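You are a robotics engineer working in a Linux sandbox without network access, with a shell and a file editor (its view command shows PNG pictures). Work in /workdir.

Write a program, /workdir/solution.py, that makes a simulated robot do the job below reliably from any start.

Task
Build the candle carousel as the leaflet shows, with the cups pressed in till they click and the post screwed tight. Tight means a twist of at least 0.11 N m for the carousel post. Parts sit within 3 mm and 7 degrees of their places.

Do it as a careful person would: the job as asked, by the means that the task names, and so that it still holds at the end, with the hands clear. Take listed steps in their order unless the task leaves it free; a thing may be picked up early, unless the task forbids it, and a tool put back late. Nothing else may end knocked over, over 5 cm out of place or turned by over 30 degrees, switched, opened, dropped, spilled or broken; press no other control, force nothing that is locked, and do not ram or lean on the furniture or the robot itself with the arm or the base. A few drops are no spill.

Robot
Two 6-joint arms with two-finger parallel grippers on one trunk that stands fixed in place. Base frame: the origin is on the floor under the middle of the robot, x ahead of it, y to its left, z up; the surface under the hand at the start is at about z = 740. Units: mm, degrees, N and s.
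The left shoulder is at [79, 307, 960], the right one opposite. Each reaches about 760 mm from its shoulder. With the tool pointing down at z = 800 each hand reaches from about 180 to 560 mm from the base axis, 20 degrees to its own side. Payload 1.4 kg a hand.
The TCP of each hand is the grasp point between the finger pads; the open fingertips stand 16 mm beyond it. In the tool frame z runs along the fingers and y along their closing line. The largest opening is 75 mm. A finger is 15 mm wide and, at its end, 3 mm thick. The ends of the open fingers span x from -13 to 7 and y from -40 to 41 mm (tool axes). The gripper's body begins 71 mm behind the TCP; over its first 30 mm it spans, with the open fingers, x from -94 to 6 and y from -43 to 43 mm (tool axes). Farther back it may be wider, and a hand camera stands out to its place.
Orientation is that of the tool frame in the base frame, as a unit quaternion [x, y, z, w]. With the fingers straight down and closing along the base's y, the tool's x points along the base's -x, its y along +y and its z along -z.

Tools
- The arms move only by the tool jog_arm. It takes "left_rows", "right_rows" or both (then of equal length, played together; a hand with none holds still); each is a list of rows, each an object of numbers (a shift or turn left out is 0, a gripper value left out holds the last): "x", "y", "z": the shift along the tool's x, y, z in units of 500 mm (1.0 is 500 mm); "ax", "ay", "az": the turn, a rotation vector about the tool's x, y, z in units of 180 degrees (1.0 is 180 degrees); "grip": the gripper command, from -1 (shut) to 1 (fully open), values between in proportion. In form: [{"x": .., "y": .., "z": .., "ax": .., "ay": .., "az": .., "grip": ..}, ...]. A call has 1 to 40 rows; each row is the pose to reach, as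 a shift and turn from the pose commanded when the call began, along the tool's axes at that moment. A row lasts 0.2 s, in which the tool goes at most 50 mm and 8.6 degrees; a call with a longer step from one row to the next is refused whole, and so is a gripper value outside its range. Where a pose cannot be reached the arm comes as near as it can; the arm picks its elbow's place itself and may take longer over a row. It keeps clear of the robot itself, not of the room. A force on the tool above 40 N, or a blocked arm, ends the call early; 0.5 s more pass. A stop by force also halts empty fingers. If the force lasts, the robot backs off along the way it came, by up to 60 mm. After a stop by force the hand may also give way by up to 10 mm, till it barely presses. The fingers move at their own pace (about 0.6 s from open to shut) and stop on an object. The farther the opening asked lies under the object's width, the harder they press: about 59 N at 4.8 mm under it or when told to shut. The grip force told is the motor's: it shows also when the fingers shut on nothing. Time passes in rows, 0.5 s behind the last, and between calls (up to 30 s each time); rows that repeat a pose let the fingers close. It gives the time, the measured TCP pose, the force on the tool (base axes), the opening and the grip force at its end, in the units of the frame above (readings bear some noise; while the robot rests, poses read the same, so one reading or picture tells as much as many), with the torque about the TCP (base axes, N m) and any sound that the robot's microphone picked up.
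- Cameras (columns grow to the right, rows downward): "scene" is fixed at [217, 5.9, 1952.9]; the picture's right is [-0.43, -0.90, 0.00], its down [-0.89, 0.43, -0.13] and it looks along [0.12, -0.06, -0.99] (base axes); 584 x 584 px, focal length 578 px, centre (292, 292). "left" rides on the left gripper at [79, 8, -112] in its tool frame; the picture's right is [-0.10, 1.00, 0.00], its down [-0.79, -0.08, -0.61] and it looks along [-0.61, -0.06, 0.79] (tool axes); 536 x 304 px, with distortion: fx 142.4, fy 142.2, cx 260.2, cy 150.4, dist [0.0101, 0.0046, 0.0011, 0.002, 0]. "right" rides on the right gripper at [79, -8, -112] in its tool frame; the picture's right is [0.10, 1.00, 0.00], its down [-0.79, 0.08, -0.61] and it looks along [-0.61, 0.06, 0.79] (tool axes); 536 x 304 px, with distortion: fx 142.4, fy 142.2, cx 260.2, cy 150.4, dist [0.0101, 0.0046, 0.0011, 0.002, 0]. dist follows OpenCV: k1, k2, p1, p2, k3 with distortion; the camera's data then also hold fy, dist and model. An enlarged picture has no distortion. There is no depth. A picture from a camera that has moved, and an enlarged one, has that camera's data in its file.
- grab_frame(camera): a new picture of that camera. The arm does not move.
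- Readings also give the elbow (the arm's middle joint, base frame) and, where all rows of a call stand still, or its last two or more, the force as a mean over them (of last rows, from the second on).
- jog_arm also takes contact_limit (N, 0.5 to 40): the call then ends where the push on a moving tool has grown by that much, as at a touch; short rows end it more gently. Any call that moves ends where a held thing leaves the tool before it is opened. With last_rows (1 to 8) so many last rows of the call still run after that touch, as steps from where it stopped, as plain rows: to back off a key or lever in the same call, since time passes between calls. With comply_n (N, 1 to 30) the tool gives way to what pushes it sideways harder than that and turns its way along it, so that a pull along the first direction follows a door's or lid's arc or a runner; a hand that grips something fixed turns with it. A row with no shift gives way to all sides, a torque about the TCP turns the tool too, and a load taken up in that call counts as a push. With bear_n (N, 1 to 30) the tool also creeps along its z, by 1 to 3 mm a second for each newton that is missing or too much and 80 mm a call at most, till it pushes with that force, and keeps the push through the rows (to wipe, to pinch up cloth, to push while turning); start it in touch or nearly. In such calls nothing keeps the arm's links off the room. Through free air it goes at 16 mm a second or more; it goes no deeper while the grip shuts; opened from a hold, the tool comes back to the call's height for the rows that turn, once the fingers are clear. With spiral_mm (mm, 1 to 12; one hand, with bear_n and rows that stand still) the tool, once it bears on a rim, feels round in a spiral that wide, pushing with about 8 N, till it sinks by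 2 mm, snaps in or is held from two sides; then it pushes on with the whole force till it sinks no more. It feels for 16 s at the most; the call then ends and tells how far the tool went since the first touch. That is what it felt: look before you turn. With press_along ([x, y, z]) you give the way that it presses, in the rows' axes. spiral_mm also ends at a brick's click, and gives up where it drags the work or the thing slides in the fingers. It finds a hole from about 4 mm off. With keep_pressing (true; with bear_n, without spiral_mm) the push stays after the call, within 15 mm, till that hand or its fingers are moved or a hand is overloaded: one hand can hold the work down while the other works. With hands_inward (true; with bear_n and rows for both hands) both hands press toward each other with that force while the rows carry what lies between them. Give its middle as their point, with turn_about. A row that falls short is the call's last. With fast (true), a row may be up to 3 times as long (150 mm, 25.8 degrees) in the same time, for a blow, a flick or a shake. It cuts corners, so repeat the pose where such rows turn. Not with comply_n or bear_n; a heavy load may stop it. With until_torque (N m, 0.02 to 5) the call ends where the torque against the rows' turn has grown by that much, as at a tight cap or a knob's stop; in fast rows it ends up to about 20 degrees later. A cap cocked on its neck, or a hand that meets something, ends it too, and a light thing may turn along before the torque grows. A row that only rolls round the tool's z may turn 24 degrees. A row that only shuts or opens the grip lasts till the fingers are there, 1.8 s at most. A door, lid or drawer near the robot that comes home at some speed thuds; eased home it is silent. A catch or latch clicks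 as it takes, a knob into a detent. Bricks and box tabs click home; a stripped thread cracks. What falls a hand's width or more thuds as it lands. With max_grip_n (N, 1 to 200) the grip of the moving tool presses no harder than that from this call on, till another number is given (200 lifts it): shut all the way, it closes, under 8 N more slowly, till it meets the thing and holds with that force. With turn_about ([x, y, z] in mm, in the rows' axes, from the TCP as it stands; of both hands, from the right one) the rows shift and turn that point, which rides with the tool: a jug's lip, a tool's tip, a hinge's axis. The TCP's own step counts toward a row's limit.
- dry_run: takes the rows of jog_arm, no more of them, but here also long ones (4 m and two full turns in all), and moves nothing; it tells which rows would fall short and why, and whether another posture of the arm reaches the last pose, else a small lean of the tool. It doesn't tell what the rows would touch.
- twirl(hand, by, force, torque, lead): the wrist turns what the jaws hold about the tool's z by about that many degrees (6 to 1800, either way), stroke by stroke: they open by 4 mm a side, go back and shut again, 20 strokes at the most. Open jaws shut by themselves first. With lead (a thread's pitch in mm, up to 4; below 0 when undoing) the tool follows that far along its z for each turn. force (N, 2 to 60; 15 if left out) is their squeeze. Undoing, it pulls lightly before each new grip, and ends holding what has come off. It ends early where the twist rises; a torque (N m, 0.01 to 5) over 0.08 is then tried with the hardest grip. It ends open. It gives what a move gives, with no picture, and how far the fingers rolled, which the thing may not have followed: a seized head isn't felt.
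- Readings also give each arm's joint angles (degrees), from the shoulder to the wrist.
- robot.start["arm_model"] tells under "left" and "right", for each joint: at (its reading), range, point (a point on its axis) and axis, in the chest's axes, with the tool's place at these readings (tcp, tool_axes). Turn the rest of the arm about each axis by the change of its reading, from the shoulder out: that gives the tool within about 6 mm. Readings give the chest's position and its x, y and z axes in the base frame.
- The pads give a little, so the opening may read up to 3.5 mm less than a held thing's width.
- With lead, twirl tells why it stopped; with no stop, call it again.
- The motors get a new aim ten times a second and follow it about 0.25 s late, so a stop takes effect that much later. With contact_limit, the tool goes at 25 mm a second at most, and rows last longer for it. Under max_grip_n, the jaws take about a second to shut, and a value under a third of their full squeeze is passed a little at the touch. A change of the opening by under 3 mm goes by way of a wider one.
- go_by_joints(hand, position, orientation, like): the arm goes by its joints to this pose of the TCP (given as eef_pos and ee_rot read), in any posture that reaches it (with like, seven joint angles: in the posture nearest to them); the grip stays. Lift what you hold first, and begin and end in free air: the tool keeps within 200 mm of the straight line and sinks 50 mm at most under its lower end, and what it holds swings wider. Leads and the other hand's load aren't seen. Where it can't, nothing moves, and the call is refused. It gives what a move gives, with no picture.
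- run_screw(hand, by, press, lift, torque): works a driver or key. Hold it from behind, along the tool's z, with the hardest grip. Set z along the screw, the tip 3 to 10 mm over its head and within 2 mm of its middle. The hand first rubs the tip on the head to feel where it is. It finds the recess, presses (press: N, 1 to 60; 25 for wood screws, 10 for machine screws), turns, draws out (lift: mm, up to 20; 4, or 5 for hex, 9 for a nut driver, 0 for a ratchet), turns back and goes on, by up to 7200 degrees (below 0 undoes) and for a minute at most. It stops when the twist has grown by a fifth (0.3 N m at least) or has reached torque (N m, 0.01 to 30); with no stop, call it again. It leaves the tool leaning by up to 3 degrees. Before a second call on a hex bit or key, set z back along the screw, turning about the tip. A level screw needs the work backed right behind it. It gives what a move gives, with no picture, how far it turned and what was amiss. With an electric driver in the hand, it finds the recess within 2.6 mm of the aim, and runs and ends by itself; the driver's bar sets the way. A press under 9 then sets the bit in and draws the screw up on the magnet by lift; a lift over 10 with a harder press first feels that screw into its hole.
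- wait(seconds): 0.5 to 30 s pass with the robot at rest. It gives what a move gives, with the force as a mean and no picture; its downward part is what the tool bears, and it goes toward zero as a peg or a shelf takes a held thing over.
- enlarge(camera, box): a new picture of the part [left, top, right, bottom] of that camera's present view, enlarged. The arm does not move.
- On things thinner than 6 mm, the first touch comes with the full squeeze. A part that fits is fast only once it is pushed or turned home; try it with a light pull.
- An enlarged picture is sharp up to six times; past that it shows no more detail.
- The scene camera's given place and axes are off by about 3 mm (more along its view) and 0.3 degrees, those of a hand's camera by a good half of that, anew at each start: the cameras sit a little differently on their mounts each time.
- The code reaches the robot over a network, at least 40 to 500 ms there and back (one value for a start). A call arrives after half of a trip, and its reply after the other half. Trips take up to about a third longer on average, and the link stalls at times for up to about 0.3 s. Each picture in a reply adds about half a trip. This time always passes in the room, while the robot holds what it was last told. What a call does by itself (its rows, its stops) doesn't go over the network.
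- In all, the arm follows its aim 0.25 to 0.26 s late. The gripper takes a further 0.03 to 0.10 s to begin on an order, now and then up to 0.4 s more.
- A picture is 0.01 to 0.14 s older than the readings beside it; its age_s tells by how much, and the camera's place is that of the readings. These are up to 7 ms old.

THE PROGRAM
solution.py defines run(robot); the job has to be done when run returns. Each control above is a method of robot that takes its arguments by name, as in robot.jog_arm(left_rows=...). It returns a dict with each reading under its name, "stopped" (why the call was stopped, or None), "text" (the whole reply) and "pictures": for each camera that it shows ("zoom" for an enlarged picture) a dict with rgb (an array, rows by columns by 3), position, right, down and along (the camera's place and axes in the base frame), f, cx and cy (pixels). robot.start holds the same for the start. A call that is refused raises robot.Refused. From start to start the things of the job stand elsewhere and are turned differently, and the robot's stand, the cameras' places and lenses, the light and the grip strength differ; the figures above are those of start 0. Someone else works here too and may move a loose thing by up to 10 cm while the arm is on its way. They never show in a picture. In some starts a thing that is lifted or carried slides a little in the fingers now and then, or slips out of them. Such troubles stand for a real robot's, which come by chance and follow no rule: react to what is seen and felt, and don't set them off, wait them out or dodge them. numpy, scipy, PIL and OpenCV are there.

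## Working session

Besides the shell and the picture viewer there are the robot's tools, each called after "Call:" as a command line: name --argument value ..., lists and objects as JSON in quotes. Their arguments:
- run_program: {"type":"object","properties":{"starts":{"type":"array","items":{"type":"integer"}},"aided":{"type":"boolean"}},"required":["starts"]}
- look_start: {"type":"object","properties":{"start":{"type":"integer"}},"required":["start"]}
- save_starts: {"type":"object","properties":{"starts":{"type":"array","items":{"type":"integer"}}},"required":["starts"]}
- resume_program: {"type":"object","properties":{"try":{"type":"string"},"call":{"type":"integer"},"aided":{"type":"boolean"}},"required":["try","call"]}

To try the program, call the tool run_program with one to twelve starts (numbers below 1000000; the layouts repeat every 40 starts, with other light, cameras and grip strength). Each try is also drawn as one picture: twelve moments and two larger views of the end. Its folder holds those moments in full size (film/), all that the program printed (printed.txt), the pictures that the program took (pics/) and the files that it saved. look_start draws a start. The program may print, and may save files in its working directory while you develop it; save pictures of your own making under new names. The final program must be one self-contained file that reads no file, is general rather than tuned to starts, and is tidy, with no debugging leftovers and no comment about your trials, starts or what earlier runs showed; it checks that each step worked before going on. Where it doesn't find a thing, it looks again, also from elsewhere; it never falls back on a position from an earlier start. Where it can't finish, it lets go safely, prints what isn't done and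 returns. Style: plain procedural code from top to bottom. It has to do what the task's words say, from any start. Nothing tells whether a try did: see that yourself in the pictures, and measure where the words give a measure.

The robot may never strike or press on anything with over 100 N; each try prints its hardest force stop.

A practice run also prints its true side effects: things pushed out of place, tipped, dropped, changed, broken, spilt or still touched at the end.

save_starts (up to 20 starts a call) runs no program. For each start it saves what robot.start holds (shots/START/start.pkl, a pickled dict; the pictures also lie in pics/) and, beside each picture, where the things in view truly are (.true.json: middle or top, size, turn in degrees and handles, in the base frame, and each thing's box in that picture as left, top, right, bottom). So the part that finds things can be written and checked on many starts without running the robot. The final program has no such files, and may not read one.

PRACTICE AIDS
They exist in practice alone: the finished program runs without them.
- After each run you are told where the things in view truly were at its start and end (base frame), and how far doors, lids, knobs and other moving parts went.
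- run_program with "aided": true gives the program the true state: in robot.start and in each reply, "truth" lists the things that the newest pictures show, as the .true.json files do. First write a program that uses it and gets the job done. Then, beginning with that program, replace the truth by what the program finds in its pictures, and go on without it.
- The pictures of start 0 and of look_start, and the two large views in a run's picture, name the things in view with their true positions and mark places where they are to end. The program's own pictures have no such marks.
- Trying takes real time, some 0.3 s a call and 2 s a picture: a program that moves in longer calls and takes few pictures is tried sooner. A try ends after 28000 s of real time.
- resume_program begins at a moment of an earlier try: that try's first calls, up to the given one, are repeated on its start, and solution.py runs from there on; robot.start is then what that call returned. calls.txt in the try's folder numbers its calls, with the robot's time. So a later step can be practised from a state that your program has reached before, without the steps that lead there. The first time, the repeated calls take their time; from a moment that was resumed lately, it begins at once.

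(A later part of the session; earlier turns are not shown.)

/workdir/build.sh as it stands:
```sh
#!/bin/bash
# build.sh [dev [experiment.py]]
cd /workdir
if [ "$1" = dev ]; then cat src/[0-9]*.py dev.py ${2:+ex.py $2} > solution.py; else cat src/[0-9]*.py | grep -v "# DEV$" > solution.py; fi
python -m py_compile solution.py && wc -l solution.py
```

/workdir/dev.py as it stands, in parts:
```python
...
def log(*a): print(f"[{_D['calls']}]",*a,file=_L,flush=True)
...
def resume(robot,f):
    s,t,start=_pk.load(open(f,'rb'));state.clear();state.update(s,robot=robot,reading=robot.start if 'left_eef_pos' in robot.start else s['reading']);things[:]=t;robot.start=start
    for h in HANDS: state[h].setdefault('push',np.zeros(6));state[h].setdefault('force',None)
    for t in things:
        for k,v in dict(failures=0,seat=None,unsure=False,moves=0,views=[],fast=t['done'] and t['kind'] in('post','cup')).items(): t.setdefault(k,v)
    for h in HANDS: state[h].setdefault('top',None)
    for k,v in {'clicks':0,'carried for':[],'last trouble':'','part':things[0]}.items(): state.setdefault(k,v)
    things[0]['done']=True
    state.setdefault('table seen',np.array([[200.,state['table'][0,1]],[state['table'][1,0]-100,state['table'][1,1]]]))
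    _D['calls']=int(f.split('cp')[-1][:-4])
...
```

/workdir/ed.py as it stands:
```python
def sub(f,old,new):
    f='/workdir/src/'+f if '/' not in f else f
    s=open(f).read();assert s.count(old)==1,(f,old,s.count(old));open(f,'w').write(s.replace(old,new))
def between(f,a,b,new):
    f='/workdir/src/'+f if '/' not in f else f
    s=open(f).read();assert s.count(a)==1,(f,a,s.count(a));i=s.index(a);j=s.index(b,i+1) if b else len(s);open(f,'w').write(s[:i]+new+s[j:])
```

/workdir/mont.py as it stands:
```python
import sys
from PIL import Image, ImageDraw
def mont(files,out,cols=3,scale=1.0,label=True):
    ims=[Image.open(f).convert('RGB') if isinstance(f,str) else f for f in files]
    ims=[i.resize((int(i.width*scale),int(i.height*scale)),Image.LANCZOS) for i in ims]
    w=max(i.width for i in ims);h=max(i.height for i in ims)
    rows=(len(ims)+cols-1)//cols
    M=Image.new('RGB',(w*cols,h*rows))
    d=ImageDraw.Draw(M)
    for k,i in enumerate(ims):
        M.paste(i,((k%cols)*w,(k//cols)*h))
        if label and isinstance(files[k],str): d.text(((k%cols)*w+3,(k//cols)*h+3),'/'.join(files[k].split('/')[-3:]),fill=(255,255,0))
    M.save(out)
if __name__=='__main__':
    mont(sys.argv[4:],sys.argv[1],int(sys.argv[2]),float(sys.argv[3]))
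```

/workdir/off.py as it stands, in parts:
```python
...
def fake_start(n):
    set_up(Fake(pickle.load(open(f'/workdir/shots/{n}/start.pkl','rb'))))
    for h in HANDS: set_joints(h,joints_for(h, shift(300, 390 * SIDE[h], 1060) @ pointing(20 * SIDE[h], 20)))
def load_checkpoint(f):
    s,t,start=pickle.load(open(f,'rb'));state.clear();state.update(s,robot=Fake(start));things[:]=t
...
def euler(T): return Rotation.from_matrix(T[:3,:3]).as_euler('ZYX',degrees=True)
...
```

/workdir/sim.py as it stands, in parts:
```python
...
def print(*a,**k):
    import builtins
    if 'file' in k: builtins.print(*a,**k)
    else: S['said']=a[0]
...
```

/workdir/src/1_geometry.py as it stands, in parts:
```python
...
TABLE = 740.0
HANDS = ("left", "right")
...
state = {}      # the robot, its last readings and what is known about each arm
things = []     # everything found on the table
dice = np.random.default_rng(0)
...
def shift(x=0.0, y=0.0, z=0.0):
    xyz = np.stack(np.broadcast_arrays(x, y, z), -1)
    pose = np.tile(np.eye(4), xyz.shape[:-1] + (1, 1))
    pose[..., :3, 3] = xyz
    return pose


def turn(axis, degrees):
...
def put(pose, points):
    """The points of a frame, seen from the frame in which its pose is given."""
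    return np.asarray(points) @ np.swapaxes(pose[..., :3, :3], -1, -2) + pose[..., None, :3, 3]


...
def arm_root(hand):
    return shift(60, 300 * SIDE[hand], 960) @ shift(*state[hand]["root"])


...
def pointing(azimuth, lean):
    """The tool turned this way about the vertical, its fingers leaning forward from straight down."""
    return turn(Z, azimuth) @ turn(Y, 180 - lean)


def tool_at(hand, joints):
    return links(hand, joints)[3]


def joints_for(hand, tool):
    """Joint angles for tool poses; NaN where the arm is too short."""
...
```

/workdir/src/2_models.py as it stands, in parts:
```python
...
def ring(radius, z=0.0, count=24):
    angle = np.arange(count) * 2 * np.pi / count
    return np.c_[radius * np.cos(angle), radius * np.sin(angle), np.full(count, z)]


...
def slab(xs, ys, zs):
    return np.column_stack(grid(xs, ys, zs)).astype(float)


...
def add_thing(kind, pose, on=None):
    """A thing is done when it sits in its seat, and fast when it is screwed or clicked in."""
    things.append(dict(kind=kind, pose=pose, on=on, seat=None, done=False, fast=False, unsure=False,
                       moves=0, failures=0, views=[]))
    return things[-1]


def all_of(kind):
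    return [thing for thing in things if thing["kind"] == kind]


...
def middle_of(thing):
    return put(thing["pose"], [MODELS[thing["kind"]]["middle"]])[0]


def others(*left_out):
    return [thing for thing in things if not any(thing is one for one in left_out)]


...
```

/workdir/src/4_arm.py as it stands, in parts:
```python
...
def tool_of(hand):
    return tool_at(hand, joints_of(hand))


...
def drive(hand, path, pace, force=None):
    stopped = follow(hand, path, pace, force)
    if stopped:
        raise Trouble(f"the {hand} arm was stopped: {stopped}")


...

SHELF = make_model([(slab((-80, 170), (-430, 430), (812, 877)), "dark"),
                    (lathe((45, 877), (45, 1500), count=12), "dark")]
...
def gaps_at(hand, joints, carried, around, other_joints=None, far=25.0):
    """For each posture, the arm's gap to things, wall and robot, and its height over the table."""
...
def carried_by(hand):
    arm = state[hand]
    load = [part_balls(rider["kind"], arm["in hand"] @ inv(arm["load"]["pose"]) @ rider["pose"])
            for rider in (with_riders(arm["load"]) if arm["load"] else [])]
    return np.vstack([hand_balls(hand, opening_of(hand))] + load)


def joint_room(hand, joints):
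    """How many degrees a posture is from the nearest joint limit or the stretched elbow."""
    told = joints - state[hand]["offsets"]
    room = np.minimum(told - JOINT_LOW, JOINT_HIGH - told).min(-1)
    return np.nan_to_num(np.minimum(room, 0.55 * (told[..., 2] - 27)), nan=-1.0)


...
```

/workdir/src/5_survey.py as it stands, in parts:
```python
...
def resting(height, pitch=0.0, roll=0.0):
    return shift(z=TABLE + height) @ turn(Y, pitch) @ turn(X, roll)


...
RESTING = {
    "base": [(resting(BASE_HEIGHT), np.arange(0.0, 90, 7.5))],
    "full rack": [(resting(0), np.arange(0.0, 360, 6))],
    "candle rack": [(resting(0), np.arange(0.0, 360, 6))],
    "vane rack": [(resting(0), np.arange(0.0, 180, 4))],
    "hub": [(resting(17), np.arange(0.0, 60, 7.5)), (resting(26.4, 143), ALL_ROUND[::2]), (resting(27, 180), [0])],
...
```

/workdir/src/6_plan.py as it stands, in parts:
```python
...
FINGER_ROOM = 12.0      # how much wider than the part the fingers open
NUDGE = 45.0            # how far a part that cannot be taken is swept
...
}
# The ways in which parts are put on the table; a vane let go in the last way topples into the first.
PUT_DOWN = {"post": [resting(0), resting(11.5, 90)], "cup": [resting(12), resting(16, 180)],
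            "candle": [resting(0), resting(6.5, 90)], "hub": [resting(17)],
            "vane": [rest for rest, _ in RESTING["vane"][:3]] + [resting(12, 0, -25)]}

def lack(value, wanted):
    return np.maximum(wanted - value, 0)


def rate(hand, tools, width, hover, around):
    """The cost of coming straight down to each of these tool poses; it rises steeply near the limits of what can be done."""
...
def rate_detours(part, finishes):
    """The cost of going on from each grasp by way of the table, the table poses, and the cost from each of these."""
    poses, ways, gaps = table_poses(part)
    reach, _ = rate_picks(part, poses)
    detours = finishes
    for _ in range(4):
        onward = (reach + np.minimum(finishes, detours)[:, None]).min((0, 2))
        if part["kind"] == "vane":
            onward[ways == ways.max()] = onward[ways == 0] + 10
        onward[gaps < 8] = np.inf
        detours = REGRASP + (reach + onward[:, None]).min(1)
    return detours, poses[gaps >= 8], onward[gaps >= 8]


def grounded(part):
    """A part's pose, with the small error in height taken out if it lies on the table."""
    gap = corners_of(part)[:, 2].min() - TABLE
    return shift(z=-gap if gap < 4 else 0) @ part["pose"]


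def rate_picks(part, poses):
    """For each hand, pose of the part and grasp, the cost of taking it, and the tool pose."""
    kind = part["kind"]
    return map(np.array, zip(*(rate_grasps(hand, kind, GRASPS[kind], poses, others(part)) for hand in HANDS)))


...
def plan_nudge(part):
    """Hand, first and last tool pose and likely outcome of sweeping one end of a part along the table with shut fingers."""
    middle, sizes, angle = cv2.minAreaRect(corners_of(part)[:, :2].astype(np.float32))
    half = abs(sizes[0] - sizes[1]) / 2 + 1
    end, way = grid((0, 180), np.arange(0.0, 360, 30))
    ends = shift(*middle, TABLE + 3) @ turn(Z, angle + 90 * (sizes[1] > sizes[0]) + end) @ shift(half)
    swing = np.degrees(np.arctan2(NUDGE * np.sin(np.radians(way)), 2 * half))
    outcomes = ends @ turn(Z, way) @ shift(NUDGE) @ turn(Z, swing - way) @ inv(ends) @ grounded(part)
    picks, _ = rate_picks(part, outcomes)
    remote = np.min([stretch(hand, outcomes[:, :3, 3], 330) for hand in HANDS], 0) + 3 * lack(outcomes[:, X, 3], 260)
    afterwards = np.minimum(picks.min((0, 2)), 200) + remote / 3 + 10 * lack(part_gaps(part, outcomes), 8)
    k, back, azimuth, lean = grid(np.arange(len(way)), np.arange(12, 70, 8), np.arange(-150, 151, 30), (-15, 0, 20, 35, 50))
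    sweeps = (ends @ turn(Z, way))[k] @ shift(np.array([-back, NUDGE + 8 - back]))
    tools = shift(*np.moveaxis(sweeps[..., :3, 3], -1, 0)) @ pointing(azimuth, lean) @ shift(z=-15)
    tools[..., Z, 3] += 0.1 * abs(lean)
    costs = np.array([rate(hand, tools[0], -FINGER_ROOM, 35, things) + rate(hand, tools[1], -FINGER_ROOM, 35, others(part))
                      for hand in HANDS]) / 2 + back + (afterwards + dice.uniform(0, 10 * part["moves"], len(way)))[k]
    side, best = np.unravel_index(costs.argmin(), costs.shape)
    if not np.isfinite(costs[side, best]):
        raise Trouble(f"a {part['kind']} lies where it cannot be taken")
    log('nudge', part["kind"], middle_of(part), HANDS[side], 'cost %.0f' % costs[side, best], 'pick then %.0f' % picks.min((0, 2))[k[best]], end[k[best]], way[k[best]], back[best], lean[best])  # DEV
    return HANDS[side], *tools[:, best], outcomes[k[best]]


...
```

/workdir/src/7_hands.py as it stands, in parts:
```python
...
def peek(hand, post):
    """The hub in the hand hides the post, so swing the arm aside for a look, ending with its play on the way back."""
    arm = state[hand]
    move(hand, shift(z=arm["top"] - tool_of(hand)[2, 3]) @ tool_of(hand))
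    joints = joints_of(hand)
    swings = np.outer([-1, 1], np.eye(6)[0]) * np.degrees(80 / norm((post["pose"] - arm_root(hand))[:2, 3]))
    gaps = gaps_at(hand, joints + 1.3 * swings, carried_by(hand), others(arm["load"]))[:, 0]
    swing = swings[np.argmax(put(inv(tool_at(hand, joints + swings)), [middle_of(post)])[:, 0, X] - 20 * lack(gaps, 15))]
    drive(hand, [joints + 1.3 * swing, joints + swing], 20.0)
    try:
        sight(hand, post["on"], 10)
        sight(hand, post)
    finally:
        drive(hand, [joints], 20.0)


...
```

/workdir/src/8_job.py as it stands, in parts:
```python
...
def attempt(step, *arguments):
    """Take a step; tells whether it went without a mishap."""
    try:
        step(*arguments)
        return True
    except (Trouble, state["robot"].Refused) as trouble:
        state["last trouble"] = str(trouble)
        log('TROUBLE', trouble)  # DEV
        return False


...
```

```bash
cd /workdir && cat > /tmp/e1.py <<'EOF'
from ed import *
sub('src/6_plan.py','''# The ways in which parts are put on the table; a vane let go in the last way topples into the first.''','''# The ways in which parts are put on the table; a vane let go in the last two ways topples so that it is easy to take.''')
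sub('src/6_plan.py','''[resting(12, 0, -25)]}''','''[resting(12, 0, -25), resting(12.3, 4, 28)]}''')
sub('src/6_plan.py','''onward[ways == ways.max()] = onward[ways == 0] + 10''','''onward[ways > 2] = np.tile(onward[ways == 0], 2) + 10''')
between('src/6_plan.py','''    sweeps = (ends @ turn(Z, way))[k]''','''    side, best = np.unravel_index(costs.argmin(), costs.shape)''','''    sweeps = (ends @ turn(Z, way))[k] @ shift(np.linspace(-back, NUDGE - 15, 3))
    tools = shift(*np.moveaxis(sweeps[..., :3, 3], -1, 0)) @ pointing(azimuth, lean) @ shift(z=-15)
    tools[..., Z, 3] += 0.1 * abs(lean)
    stages = list(zip(tools, (things, others(part), others(part))))
    costs = np.array([np.mean([rate(hand, stage, -FINGER_ROOM, 35, around) for stage, around in stages], 0) for hand in HANDS])
    costs += back + (afterwards + dice.uniform(0, 10 * part["moves"], len(way)))[k]
''')
sub('src/6_plan.py','''return HANDS[side], *tools[:, best], outcomes[k[best]]''','''return HANDS[side], tools[0, best], tools[-1, best], outcomes[k[best]]''')
between('src/7_hands.py','''    swings = np.outer([-1, 1]''','''    drive(hand, [joints + 1.3 * swing''','''    swings = np.outer([-1, 1], np.eye(6)[0]) * np.degrees(80 / norm((post["pose"] - arm_root(hand))[:2, 3]))
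    swings = np.vstack([swings, joints_for(hand, shift(*ring(80, count=12).T) @ tool_of(hand)) - joints])
    swings = swings[joint_room(hand, joints + 1.3 * swings) > 0]
    gaps = gaps_at(hand, joints + 1.3 * swings, carried_by(hand), others(arm["load"]))[:, 0]
    ahead, beside, _ = put(inv(tool_at(hand, joints + swings)), [middle_of(post)])[:, 0].T
    hidden = lack(np.maximum(ahead, abs(beside)), 70) - ahead / 20
    swing = swings[np.argmin(hidden + 20 * lack(gaps, 15) + norm(swings[:, 1:], axis=1) / 3)]
''')
sub('src/4_arm.py','slab((-80, 170), (-430, 430), (812, 877))','slab((-80, 165), (-430, 430), (812, 877))')
sub('src/8_job.py','except (Trouble, state["robot"].Refused) as trouble:\n        state["last trouble"] = str(trouble)\n        log(\'TROUBLE\', trouble)  # DEV','except (Trouble, ValueError, state["robot"].Refused) as trouble:\n        state["last trouble"] = str(trouble)\n        log(\'TROUBLE\', trouble, __import__("traceback").format_exc() * isinstance(trouble, ValueError))  # DEV')
sub('dev.py',"{'clicks':0,","{'hub turns':0,'clicks':0,")
EOF
cp /tmp/e1.py e_tmp.py && python e_tmp.py && cat ed.py && sed -n '/^def plan_nudge/,/^def plan_put/p' src/6_plan.py && sed -n '/^def peek/,/^def line_up/p' src/7_hands.py; cat off.py; cat sm.sh
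```

```text
"""offline harness: loads the sources without run()"""
import glob,pickle,json,time,os,sys
for _f in sorted(glob.glob('/workdir/src/[0-9]*.py')): exec(compile(open(_f).read(),_f,'exec'))
np.set_printoptions(precision=2,suppress=True,linewidth=170)
class Fake:
    def __init__(s,start): s.start=start
def set_joints(hand,q):
    q=q-state[hand]['offsets'];state['reading']=dict(state['reading']);state['reading'][hand+'_joint angles']=np.insert(q,2,0);state['reading'][hand+'_eef_pos']=tool_at(hand,q)[:3,3]
def fake_start(n):
    set_up(Fake(pickle.load(open(f'/workdir/shots/{n}/start.pkl','rb'))))
    for h in HANDS: set_joints(h,joints_for(h, shift(300, 390 * SIDE[h], 1060) @ pointing(20 * SIDE[h], 20)))
def load_checkpoint(f):
    s,t,start=pickle.load(open(f,'rb'));state.clear();state.update(s,robot=Fake(start));things[:]=t
def load_pic(run,i,set_things=True):
    p=pickle.load(open(f'{run}/ov/{i:04d}.pkl','rb'));L=sorted(glob.glob(f'{run}/ov/*.pkl'));k=L.index(f'{run}/ov/{i:04d}.pkl')-len(L);rgb=cv2.imread(sorted(glob.glob(f'{run}/pics/*_zoom.png'),key=lambda f:int(os.path.basename(f).split('_')[0]))[k])[...,::-1].copy()
    state['table tone',p['cam']]=p['tone'];p['rgb']=rgb;p['hidden']=cv2.imdecode(p['hidden'],0);p['shares']=colour_shares(p['cam'],rgb)
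    p['lab']=cv2.GaussianBlur(cv2.cvtColor(rgb.astype(np.float32)/255,cv2.COLOR_RGB2Lab),(0,0),0.8)
    if set_things: things.clear();[add_thing(*t) for t in p['things']]
    return p
from PIL import Image
from mont import mont
def draw(picture,items,k=1,around=()):
    im=cv2.resize(picture['rgb'],None,fx=k,fy=k,interpolation=cv2.INTER_CUBIC)
    for model,pose in items:
        index,outline,_=visible_edges(model,pose,picture,around)
        for (u,v),o in zip(project(picture,put(pose,model['point'][index]))*k,outline): im[int(v),int(u)]=(0,255,0) if o else (255,0,255)
    return Image.fromarray(im)
def euler(T): return Rotation.from_matrix(T[:3,:3]).as_euler('ZYX',degrees=True)
def log(*a): print(*a)
#!/bin/bash
# sm.sh run-glob : short summary of runs
for d in "$@"; do echo "== $d"; grep -E "TROUBLE|STOP|^\[[0-9]+\] (plan|carry|END|PRINT|Traceback|table cost)|Error" $d/dev.txt | grep -v "torque grew" | sed -E 's/best pick.*turn/turn/' | cut -c1-${W:-130}; doneTraceback (most recent call last):
  File "/workdir/e_tmp.py", line 23, in <module>
    sub('dev.py',"{'clicks':0,","{'hub turns':0,'clicks':0,")
    ~~~^^^^^^^^^^^^^^^^^^^^^^^^^^^^^^^^^^^^^^^^^^^^^^^^^^^^^^
  File "/workdir/ed.py", line 3, in sub
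    s=open(f).read();assert s.count(old)==1,(f,old,s.count(old));open(f,'w').write(s.replace(old,new))
      ~~~~^^^
FileNotFoundError: [Errno 2] No such file or directory: '/workdir/src/dev.py'
```

```bash
cd /workdir && rm e_tmp.py; cat ed.py; sed -i "s/{'clicks':0,/{'hub turns':0,'clicks':0,/" dev.py; sed -n '/^def plan_nudge/,/^def plan_put/p' src/6_plan.py && sed -n '/^def peek/,/^def line_up/p' src/7_hands.py; grep -n "165\|ValueError" src/*.py
```

```text
def sub(f,old,new):
    f='/workdir/src/'+f if '/' not in f else f
    s=open(f).read();assert s.count(old)==1,(f,old,s.count(old));open(f,'w').write(s.replace(old,new))
def between(f,a,b,new):
    f='/workdir/src/'+f if '/' not in f else f
    s=open(f).read();assert s.count(a)==1,(f,a,s.count(a));i=s.index(a);j=s.index(b,i+1) if b else len(s);open(f,'w').write(s[:i]+new+s[j:])
def plan_nudge(part):
    """Hand, first and last tool pose and likely outcome of sweeping one end of a part along the table with shut fingers."""
    middle, sizes, angle = cv2.minAreaRect(corners_of(part)[:, :2].astype(np.float32))
    half = abs(sizes[0] - sizes[1]) / 2 + 1
    end, way = grid((0, 180), np.arange(0.0, 360, 30))
    ends = shift(*middle, TABLE + 3) @ turn(Z, angle + 90 * (sizes[1] > sizes[0]) + end) @ shift(half)
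    swing = np.degrees(np.arctan2(NUDGE * np.sin(np.radians(way)), 2 * half))
    outcomes = ends @ turn(Z, way) @ shift(NUDGE) @ turn(Z, swing - way) @ inv(ends) @ grounded(part)
    picks, _ = rate_picks(part, outcomes)
    remote = np.min([stretch(hand, outcomes[:, :3, 3], 330) for hand in HANDS], 0) + 3 * lack(outcomes[:, X, 3], 260)
    afterwards = np.minimum(picks.min((0, 2)), 200) + remote / 3 + 10 * lack(part_gaps(part, outcomes), 8)
    k, back, azimuth, lean = grid(np.arange(len(way)), np.arange(12, 70, 8), np.arange(-150, 151, 30), (-15, 0, 20, 35, 50))
    sweeps = (ends @ turn(Z, way))[k] @ shift(np.linspace(-back, NUDGE - 15, 3))
    tools = shift(*np.moveaxis(sweeps[..., :3, 3], -1, 0)) @ pointing(azimuth, lean) @ shift(z=-15)
    tools[..., Z, 3] += 0.1 * abs(lean)
    stages = list(zip(tools, (things, others(part), others(part))))
    costs = np.array([np.mean([rate(hand, stage, -FINGER_ROOM, 35, around) for stage, around in stages], 0) for hand in HANDS])
    costs += back + (afterwards + dice.uniform(0, 10 * part["moves"], len(way)))[k]
    side, best = np.unravel_index(costs.argmin(), costs.shape)
    if not np.isfinite(costs[side, best]):
        raise Trouble(f"a {part['kind']} lies where it cannot be taken")
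    log('nudge', part["kind"], middle_of(part), HANDS[side], 'cost %.0f' % costs[side, best], 'pick then %.0f' % picks.min((0, 2))[k[best]], end[k[best]], way[k[best]], back[best], lean[best])  # DEV
    return HANDS[side], tools[0, best], tools[-1, best], outcomes[k[best]]


def plan_put_down(hand, poses, onward):
def peek(hand, post):
    """The hub in the hand hides the post, so swing the arm aside for a look, ending with its play on the way back."""
    arm = state[hand]
    move(hand, shift(z=arm["top"] - tool_of(hand)[2, 3]) @ tool_of(hand))
    joints = joints_of(hand)
    swings = np.outer([-1, 1], np.eye(6)[0]) * np.degrees(80 / norm((post["pose"] - arm_root(hand))[:2, 3]))
    swings = np.vstack([swings, joints_for(hand, shift(*ring(80, count=12).T) @ tool_of(hand)) - joints])
    swings = swings[joint_room(hand, joints + 1.3 * swings) > 0]
    gaps = gaps_at(hand, joints + 1.3 * swings, carried_by(hand), others(arm["load"]))[:, 0]
    ahead, beside, _ = put(inv(tool_at(hand, joints + swings)), [middle_of(post)])[:, 0].T
    hidden = lack(np.maximum(ahead, abs(beside)), 70) - ahead / 20
    swing = swings[np.argmin(hidden + 20 * lack(gaps, 15) + norm(swings[:, 1:], axis=1) / 3)]
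    drive(hand, [joints + 1.3 * swing, joints + swing], 20.0)
    try:
        sight(hand, post["on"], 10)
        sight(hand, post)
    finally:
        drive(hand, [joints], 20.0)


def line_up(hand, support, seat, height, within, reach=5.0):
src/4_arm.py:130:SHELF = make_model([(slab((-80, 165), (-430, 430), (812, 877)), "dark"),
src/8_job.py:98:    except (Trouble, ValueError, state["robot"].Refused) as trouble:
src/8_job.py:100:        log('TROUBLE', trouble, __import__("traceback").format_exc() * isinstance(trouble, ValueError))  # DEV
```

```bash
cd /workdir && timeout 570 python sim.py 5,11,12,16,2,3,7,9 2>&1 | cut -c1-300
```

```text
5 ok c808 p21 t4 114s 
11 ok c812 p21 t5 126s 
16 ok c870 p22 t6 113s 
12 FAIL c806 p20 t7 196s nudge-vane*11 T:a_vane_lies_where_it_cannot_be_tak*11 || Not built in: 1 x vane (a vane lies where it cannot be taken).
2 ok c770 p18 t4 87s 
3 ok c885 p21 t5 105s 
7 ok c834 p20 t6 112s nudge-cup*7 T:a_cup_lies_where_it_cannot_be_take*7
9 ok c952 p27 t6 118s 
```

```bash
cd /workdir && grep -n "nudge\|TROUBLE\|plan \|layout" /tmp/sim/12.txt | tail -30 | cut -c1-250; grep -n "nudge\|TROUBLE\|plan \|layout" /tmp/sim/7.txt | head -20 | cut -c1-300
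```

```text
50:[350] plan candle left 4 pick 5 onward 3 finish 3 best pick 5 best finish 3 turn 0.0 tilts 10 10
55:[381] plan hub left 7 pick 8 onward 7 finish 7 best pick 0 best finish 7 turn 0.0 tilts 21 20
59:[416] plan vane right 40 pick 3 onward 76 finish inf best pick 3 best finish 20 turn 0 tilts 10 77
63:[436] plan vane left 52 pick 9 onward 42 finish 42 best pick 1 best finish 20 turn 0.0 tilts 23 55
68:[471] plan vane right 52 pick 35 onward 54 finish 54 best pick 0 best finish 21 turn 135.0 tilts 22 55
69:[486] plan vane right 41 pick 0 onward 93 finish inf best pick 0 best finish 21 turn 0 tilts 5 77
72:[506] plan vane right 52 pick 11 onward 56 finish 56 best pick 1 best finish 21 turn -165.0 tilts 22 55
73:[521] plan vane right 52 pick 11 onward 54 finish 54 best pick 2 best finish 25 turn 150.0 tilts 22 55
74:[535] plan vane right 52 pick 11 onward 53 finish 53 best pick 2 best finish 21 turn 90.0 tilts 22 55
75:[549] plan vane right 52 pick 11 onward 56 finish 56 best pick 1 best finish 20 turn 150.0 tilts 22 55
76:[563] plan vane right 40 pick 4 onward 76 finish inf best pick 1 best finish 25 turn 0 tilts 10 77
79:[583] plan vane left 52 pick 12 onward 42 finish 42 best pick 1 best finish 25 turn 0.0 tilts 22 55
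84:[613] TROUBLE a vane lies where it cannot be taken 
85:[616] TROUBLE a vane lies where it cannot be taken 
86:[620] plan vane right 11 pick 1 onward 88 finish 213 best pick 1 best finish 20 turn 0 tilts 7 82
89:[639] plan vane left 52 pick 9 onward 52 finish 52 best pick 1 best finish 20 turn -75.0 tilts 21 55
90:[654] plan vane left 52 pick 8 onward 42 finish 42 best pick 1 best finish 21 turn 0.0 tilts 21 55
95:[683] plan vane right 6 pick 7 onward 80 finish 80 best pick 4 best finish 21 turn -165.0 tilts 32 45
96:[698] plan vane right 6 pick 7 onward 75 finish 75 best pick 4 best finish 32 turn 0.0 tilts 32 45
102:[726] plan vane right 40 pick 3 onward 77 finish inf best pick 1 best finish 30 turn 0 tilts 11 77
105:[746] plan vane left 52 pick 10 onward 42 finish 42 best pick 1 best finish 30 turn 0.0 tilts 23 55
110:[774] TROUBLE a vane lies where it cannot be taken 
113:[778] TROUBLE a vane lies where it cannot be taken 
116:[782] TROUBLE a vane lies where it cannot be taken 
118:[786] TROUBLE a vane lies where it cannot be taken 
120:[790] TROUBLE a vane lies where it cannot be taken 
121:[793] TROUBLE a vane lies where it cannot be taken 
122:[796] TROUBLE a vane lies where it cannot be taken 
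124:[800] TROUBLE a vane lies where it cannot be taken 
127:[804] TROUBLE a vane lies where it cannot be taken 
1:[0] layout base:508,44 leaflet:957,-35 candle rack:580,299 vane rack:478,-235 hub:392,-172 cup:682,264 cup:417,258 cup:351,393 cup:719,195 vane:389,-275 vane:601,-340 vane:367,22 vane:570,-139 vane:345,-431 vane:517,-445 post:565,215
4:[25] plan post left 40 pick 12 onward 8 finish 8 best pick 11 best finish 1 turn 0.0 tilts 30 30
28:[162] plan cup left 5 pick 0 onward 3 finish 3 best pick 0 best finish 3 turn 0.0 tilts 1 0
31:[187] plan cup left 5 pick 0 onward 3 finish 3 best pick 0 best finish 3 turn 0.0 tilts 0 0
34:[212] plan cup left 9 pick 38 onward 46 finish 46 best pick 38 best finish 5 turn 0.0 tilts 40 40
37:[241] TROUBLE a cup lies where it cannot be taken 
38:[244] TROUBLE a cup lies where it cannot be taken 
39:[247] TROUBLE a cup lies where it cannot be taken 
40:[250] TROUBLE a cup lies where it cannot be taken 
41:[253] TROUBLE a cup lies where it cannot be taken 
42:[256] TROUBLE a cup lies where it cannot be taken 
43:[259] TROUBLE a cup lies where it cannot be taken 
44:[262] plan cup left 10 pick 113 onward 115 finish inf best pick 113 best finish 23 turn 0 tilts 50 50
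47:[281] plan cup left 3 pick 31 onward 23 finish 23 best pick 5 best finish 23 turn 0.0 tilts 20 20
51:[313] plan candle left 4 pick 4 onward 1 finish 1 best pick 4 best finish 0 turn 0.0 tilts 10 10
62:[357] plan candle left 4 pick 11 onward 1 finish 1 best pick 7 best finish 0 turn 0.0 tilts 10 10
67:[390] plan candle left 3 pick 14 onward 3 finish 3 best pick 7 best finish 2 turn 0.0 tilts 20 20
72:[423] plan candle left 3 pick 8 onward 23 finish 23 best pick 8 best finish 23 turn 0.0 tilts 20 20
78:[451] plan hub right 2 pick 8 onward 20 finish 20 best pick 0 best finish 2 turn 0.0 tilts 29 30
82:[486] plan vane right 52 pick 24 onward 43 finish 43 best pick 0 best finish 19 turn 0.0 tilts 22 55
```

```bash
cd /workdir && ls shots | tr '\n' ' '; python - <<'EOF'
import json,glob,numpy as np
for s in range(20):
    f=glob.glob(f'/workdir/shots/{s}/pics/*scene*.true.json')
    if not f: f=glob.glob(f'/workdir/shots/{s}/**/*scene*.true.json',recursive=True)
    T=json.load(open(f[0]));T=T if isinstance(T,list) else T.get('things',T)
    out=[]
    for t in T:
        if 'centre' in t and t['name'] in('rotor vane','candle cup','rotor hub','carousel post','small red candle'):
            c=np.array(t['centre']);d=min(np.hypot(c[0]-60,c[1]-300*k) for k in(1,-1))
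            if d>490: out.append('%s:%d'%(t['name'].split()[-1],d))
    print(s,len(T),' '.join(out))
EOF
```

```text
0 1 10 11 12 13 14 15 16 17 18 19 2 3 4 5 6 7 8 9 0 16 vane:517 vane:551 vane:598 cup:580 cup:620 cup:544
1 16 candle:495 vane:527 vane:573 vane:577 cup:550 cup:607 cup:649
2 16 candle:513 candle:511 candle:513 candle:517 vane:559 vane:541 vane:512
3 16 candle:494 candle:508 candle:523 vane:550 vane:525
4 16 
5 16 candle:494 vane:650 vane:561 vane:497 vane:572 cup:570 cup:536
6 16 candle:501 candle:509 candle:519 candle:532 vane:501 vane:549
7 16 vane:573 vane:567 vane:591 vane:626 cup:520
8 16 vane:526 vane:503 cup:517
9 16 vane:501 vane:541 vane:493 cup:534 cup:499
10 16 vane:639 vane:600 vane:555 vane:575
11 16 vane:566 vane:510 vane:513 vane:551 cup:535
12 16 vane:603 vane:526 vane:547 cup:530 cup:539 cup:610
13 16 vane:503 vane:518 cup:511
14 16 candle:507 candle:498 candle:493 candle:491 vane:559 vane:609 vane:588 cup:666
15 16 
16 16 
17 16 vane:490 vane:601 vane:588 vane:519 cup:577 cup:660
18 16 candle:513 candle:510 candle:510 candle:514 vane:547 vane:580 vane:601 cup:639
19 16 vane:492 vane:511 vane:502
```

```bash
cd /workdir && cat > /tmp/t1.py <<'EOF'
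exec(open('/workdir/off.py').read())
fake_start(9);state['floor']=TABLE
v=add_thing('vane',np.eye(4))
yaws=np.arange(0,360,20.)
print('d   ',' '.join('%4d'%y for y in yaws))
for d in (200,250,300,400,480,520,560,600,630,660,690):
    rest=RESTING['vane'][0][0]
    poses=shift(60+d,-300)@turn(Z,yaws)@shift(-30)@rest
    picks,_=rate_picks(v,poses)
    print(d,' '.join('%4.0f'%c for c in picks[1].min(1)))
import json
for s in range(20):
    f=glob.glob(f'/workdir/shots/{s}/**/*scene*.true.json',recursive=True)
    T=json.load(open(f[0]));T=T if isinstance(T,list) else T.get('things',T)
    out=[]
    for t in T:
        if t['name']=='rotor vane':
            c=np.array(t['centre']);k=min((1,-1),key=lambda k:np.hypot(c[0]-60,c[1]-300*k));d=np.hypot(c[0]-60,c[1]-300*k)
            if d>520: out.append('%d/%d'%(d,(t['yaw']-np.degrees(np.arctan2(c[1]-300*k,c[0]-60)))%360))
    print(s,' '.join(out))
print([t for t in T if t['name']=='rotor vane'][0])
EOF
python /tmp/t1.py
```

```text
d       0   20   40   60   80  100  120  140  160  180  200  220  240  260  280  300  320  340
200   17  inf  inf    3    3    2    2    2    1    1    1    1    1    1    1    1    2    2
250    1    1    2    2    3    3    2    1    1    0    1    1    1    1    0    1    1    1
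300    0    1    2    1    1    1    2    1    1    0    1    1    1    1    0    1    1    1
400    0    1    2    1    1    1    2    1    1    0    1    1    1    1    0    1    2    1
480    0    1    2    1    1    1    2    5    4    7    8    9    5    3    2    1    2    1
520    3    3    2    1    3    4   11    9    8    7    9   11   17    8    8    3    4    3
560    7    4    5    4   10   10   21   30   29   28   29   30   31   20   17   12   10    8
600   28   16   21   18   19   23   41   70   56   41   69   70   60   41   29   30   30   29
630   28   29   36   30   33   35   63   82   69   68   69  100  inf   56   45   46   50   29
660   41   69   66   47   48   52  117  inf  172   84  inf  inf  inf  inf  inf  138   76   69
690   68   69  inf   80   66   83  inf  inf  inf  inf  inf  inf  inf  inf  inf  inf  inf   69
0 551/24 598/2
1 527/137 573/129 577/264
2 559/68 541/98
3 550/247 525/188
4 
5 650/283 561/227 572/272
6 549/33
7 573/113 567/353 591/334 626/66
8 526/299
9 541/238
10 639/4 600/58 555/217 575/14
11 566/77 551/298
12 603/12 526/67 547/347
13 
14 559/109 609/302 588/276
15 
16 
17 601/56 588/273
18 547/205 580/113 601/349
19 
{'name': 'rotor vane', 'centre': [549.0, -356.0, 750.0], 'size': [80.0, 32.0, 35.0], 'yaw': -21.0, 'tilt': 76, 'foot_top_z': [728.0, 772.0], 'box': [414, 334, 463, 353]}
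```

```bash
cd /workdir && cat > /tmp/t2.py <<'EOF'
exec(open('/workdir/off.py').read())
load_checkpoint('/tmp/sim/end12.pkl')
for t in things:
    if not t['done']: print(t['kind'],middle_of(t),euler(t['pose']),t['moves'],t['failures'])
v=[t for t in all_of('vane') if not t['done']][0]
p,_=rate_picks(v,[grounded(v)]);print(p.min((1,2)))
keep=list(things);things[:]=[v];p,_=rate_picks(v,[grounded(v)]);print(p.min((1,2)))
for t in keep:
    if t is not v and norm(middle_of(t)-middle_of(v))<330:
        things[:]=[v,t];p,_=rate_picks(v,[grounded(v)]);print(t['kind'],middle_of(t),p.min((1,2)))
EOF
python /tmp/t2.py
```

```text
leaflet [762.58  78.25 874.3 ] [-3.63 -0.1  -0.01] 0 0
candle rack [511.95 378.63 754.57] [-114.6     0.54   -0.63] 0 0
vane rack [ 411.64 -253.56  751.24] [90.27  0.3   0.35] 0 0
vane [193.92  47.23 748.84] [ 48.01  -4.22 -77.28] 0 11
[inf inf]
[inf inf]
base [414.99  57.28 755.51] [inf inf]
hub [416.1   56.97 945.36] [inf inf]
cup [451.56   6.96 767.21] [inf inf]
cup [378.43 107.59 767.46] [inf inf]
cup [364.7   20.7  767.43] [inf inf]
cup [465.33  93.86 767.24] [inf inf]
vane [454.44   4.42 943.23] [inf inf]
vane [442.46 116.43 943.29] [inf inf]
vane [377.79 109.51 943.  ] [inf inf]
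vane [351.45  50.05 942.82] [inf inf]
post [415.6   57.11 856.36] [inf inf]
candle [378.21 107.76 804.49] [inf inf]
candle [451.22   6.96 804.23] [inf inf]
candle [364.65  20.79 804.46] [inf inf]
candle [465.42  94.14 804.26] [inf inf]
```

```bash
cd /workdir && cat > /tmp/t2.py <<'EOF'
exec(open('/workdir/off.py').read())
load_checkpoint('/tmp/sim/end12.pkl')
v=[t for t in all_of('vane') if not t['done']][0]
az=np.arange(-150,151,30.)
for x,y in ((220,80),(240,60),(200,90)):
  for hand in HANDS:
    for lean in (-30,-15,0,20):
        tools=shift(x,y,TABLE+3+.1*abs(lean))@pointing(az,lean+0*az)@shift(z=-15)
        print(x,y,hand,lean,rate(hand,tools,-12,35,others(v)).round(),rate(hand,tools,-12,35,[]).round())
EOF
python /tmp/t2.py
```

```text
220 80 left -30 [inf inf 69.  6. inf inf inf inf inf inf inf] [inf inf 69.  6.  7.  8.  9. 10. inf inf inf]
220 80 left -15 [inf inf 65. 14. inf inf inf inf inf inf inf] [inf inf 65.  2. inf inf inf inf inf inf inf]
220 80 left 0 [inf inf 63. inf inf inf inf inf inf inf inf] [inf inf 63. inf inf inf inf inf inf inf inf]
220 80 left 20 [inf inf 70. inf inf inf inf inf inf inf inf] [inf inf 70. inf inf inf inf inf inf inf inf]
220 80 right -30 [inf inf inf inf inf inf inf inf inf inf inf] [inf inf inf 45. 10. 10. inf inf inf inf inf]
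220 80 right -15 [inf inf inf inf inf inf inf 43. 75. inf inf] [inf inf inf inf inf inf inf 43. 75. inf inf]
220 80 right 0 [inf inf inf inf inf inf inf inf 63. inf inf] [inf inf inf inf inf inf inf inf 63. inf inf]
220 80 right 20 [inf inf inf inf inf inf inf inf 70. inf inf] [inf inf inf inf inf inf inf inf 70. inf inf]
240 60 left -30 [inf inf  7.  7. inf inf inf inf inf inf inf] [inf inf  7.  7.  7.  8.  9. 10. inf inf inf]
240 60 left -15 [inf inf  3.  3. inf inf inf inf inf inf inf] [inf inf  3.  2.  2. 44. 20.  5. inf inf inf]
240 60 left 0 [inf inf  1. inf inf inf inf inf inf inf inf] [inf inf  1.  0. inf inf inf inf inf inf inf]
240 60 left 20 [inf inf inf inf inf inf inf inf inf inf inf] [inf 76.  8. inf inf inf inf inf inf inf inf]
240 60 right -30 [inf inf inf inf inf inf inf inf inf inf inf] [inf inf inf 15.  9. 12. inf inf inf inf inf]
240 60 right -15 [inf inf inf inf inf inf inf inf  3. inf inf] [inf inf inf 25. 24. 75.  3. 10.  3. inf inf]
240 60 right 0 [inf inf inf inf inf inf inf  0.  1. inf inf] [inf inf inf inf inf inf inf  0.  1. inf inf]
240 60 right 20 [inf inf inf inf inf inf inf inf 23. inf inf] [inf inf inf inf inf inf inf inf  8. 76. inf]
200 90 left -30 [inf inf inf  6. inf inf inf 27. inf inf inf] [inf inf inf  6. 13. 23. 24. 25. inf inf inf]
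200 90 left -15 [inf inf inf inf inf inf inf inf inf inf inf] [inf inf inf inf inf inf inf inf inf inf inf]
200 90 left 0 [inf inf inf inf inf inf inf inf inf inf inf] [inf inf inf inf inf inf inf inf inf inf inf]
200 90 left 20 [inf inf inf inf inf inf inf inf inf inf inf] [inf inf inf inf inf inf inf inf inf inf inf]
200 90 right -30 [inf inf inf inf inf inf inf inf inf inf inf] [inf inf inf inf 24. 22. inf inf inf inf inf]
200 90 right -15 [inf inf inf inf inf inf inf inf inf inf inf] [inf inf inf inf inf inf inf inf inf inf inf]
200 90 right 0 [inf inf inf inf inf inf inf inf inf inf inf] [inf inf inf inf inf inf inf inf inf inf inf]
200 90 right 20 [inf inf inf inf inf inf inf inf inf inf inf] [inf inf inf inf inf inf inf inf inf inf inf]
```

```bash
cd /workdir && python - <<'EOF'
from ed import *
sub('6_plan.py','np.arange(-150, 151, 30), (-15, 0, 20, 35, 50))','np.arange(-120, 121, 20), np.arange(-45, 46, 15))')
EOF
cat > /tmp/t2.py <<'EOF'
exec(open('/workdir/off.py').read())
load_checkpoint('/tmp/sim/end12.pkl')
v=[t for t in all_of('vane') if not t['done']][0]
t0=time.time();print(plan_nudge(v)[0],time.time()-t0)
import resource;print(resource.getrusage(0).ru_maxrss//1000)
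EOF
python /tmp/t2.py; ./build.sh dev; python -c "import ast;ast.parse(open('solution.py').read())"; ls runs | tail -3; df -h /workdir | tail -1
```

```text
nudge vane [193.92  47.23 748.84] left cost 291 pick then inf 0 30.0 20 -30
left 8.696210384368896
200
2133 solution.py
033_start5
033_start8
033_start9
/dev/vda        252G  3.8G   78G   5% /
```

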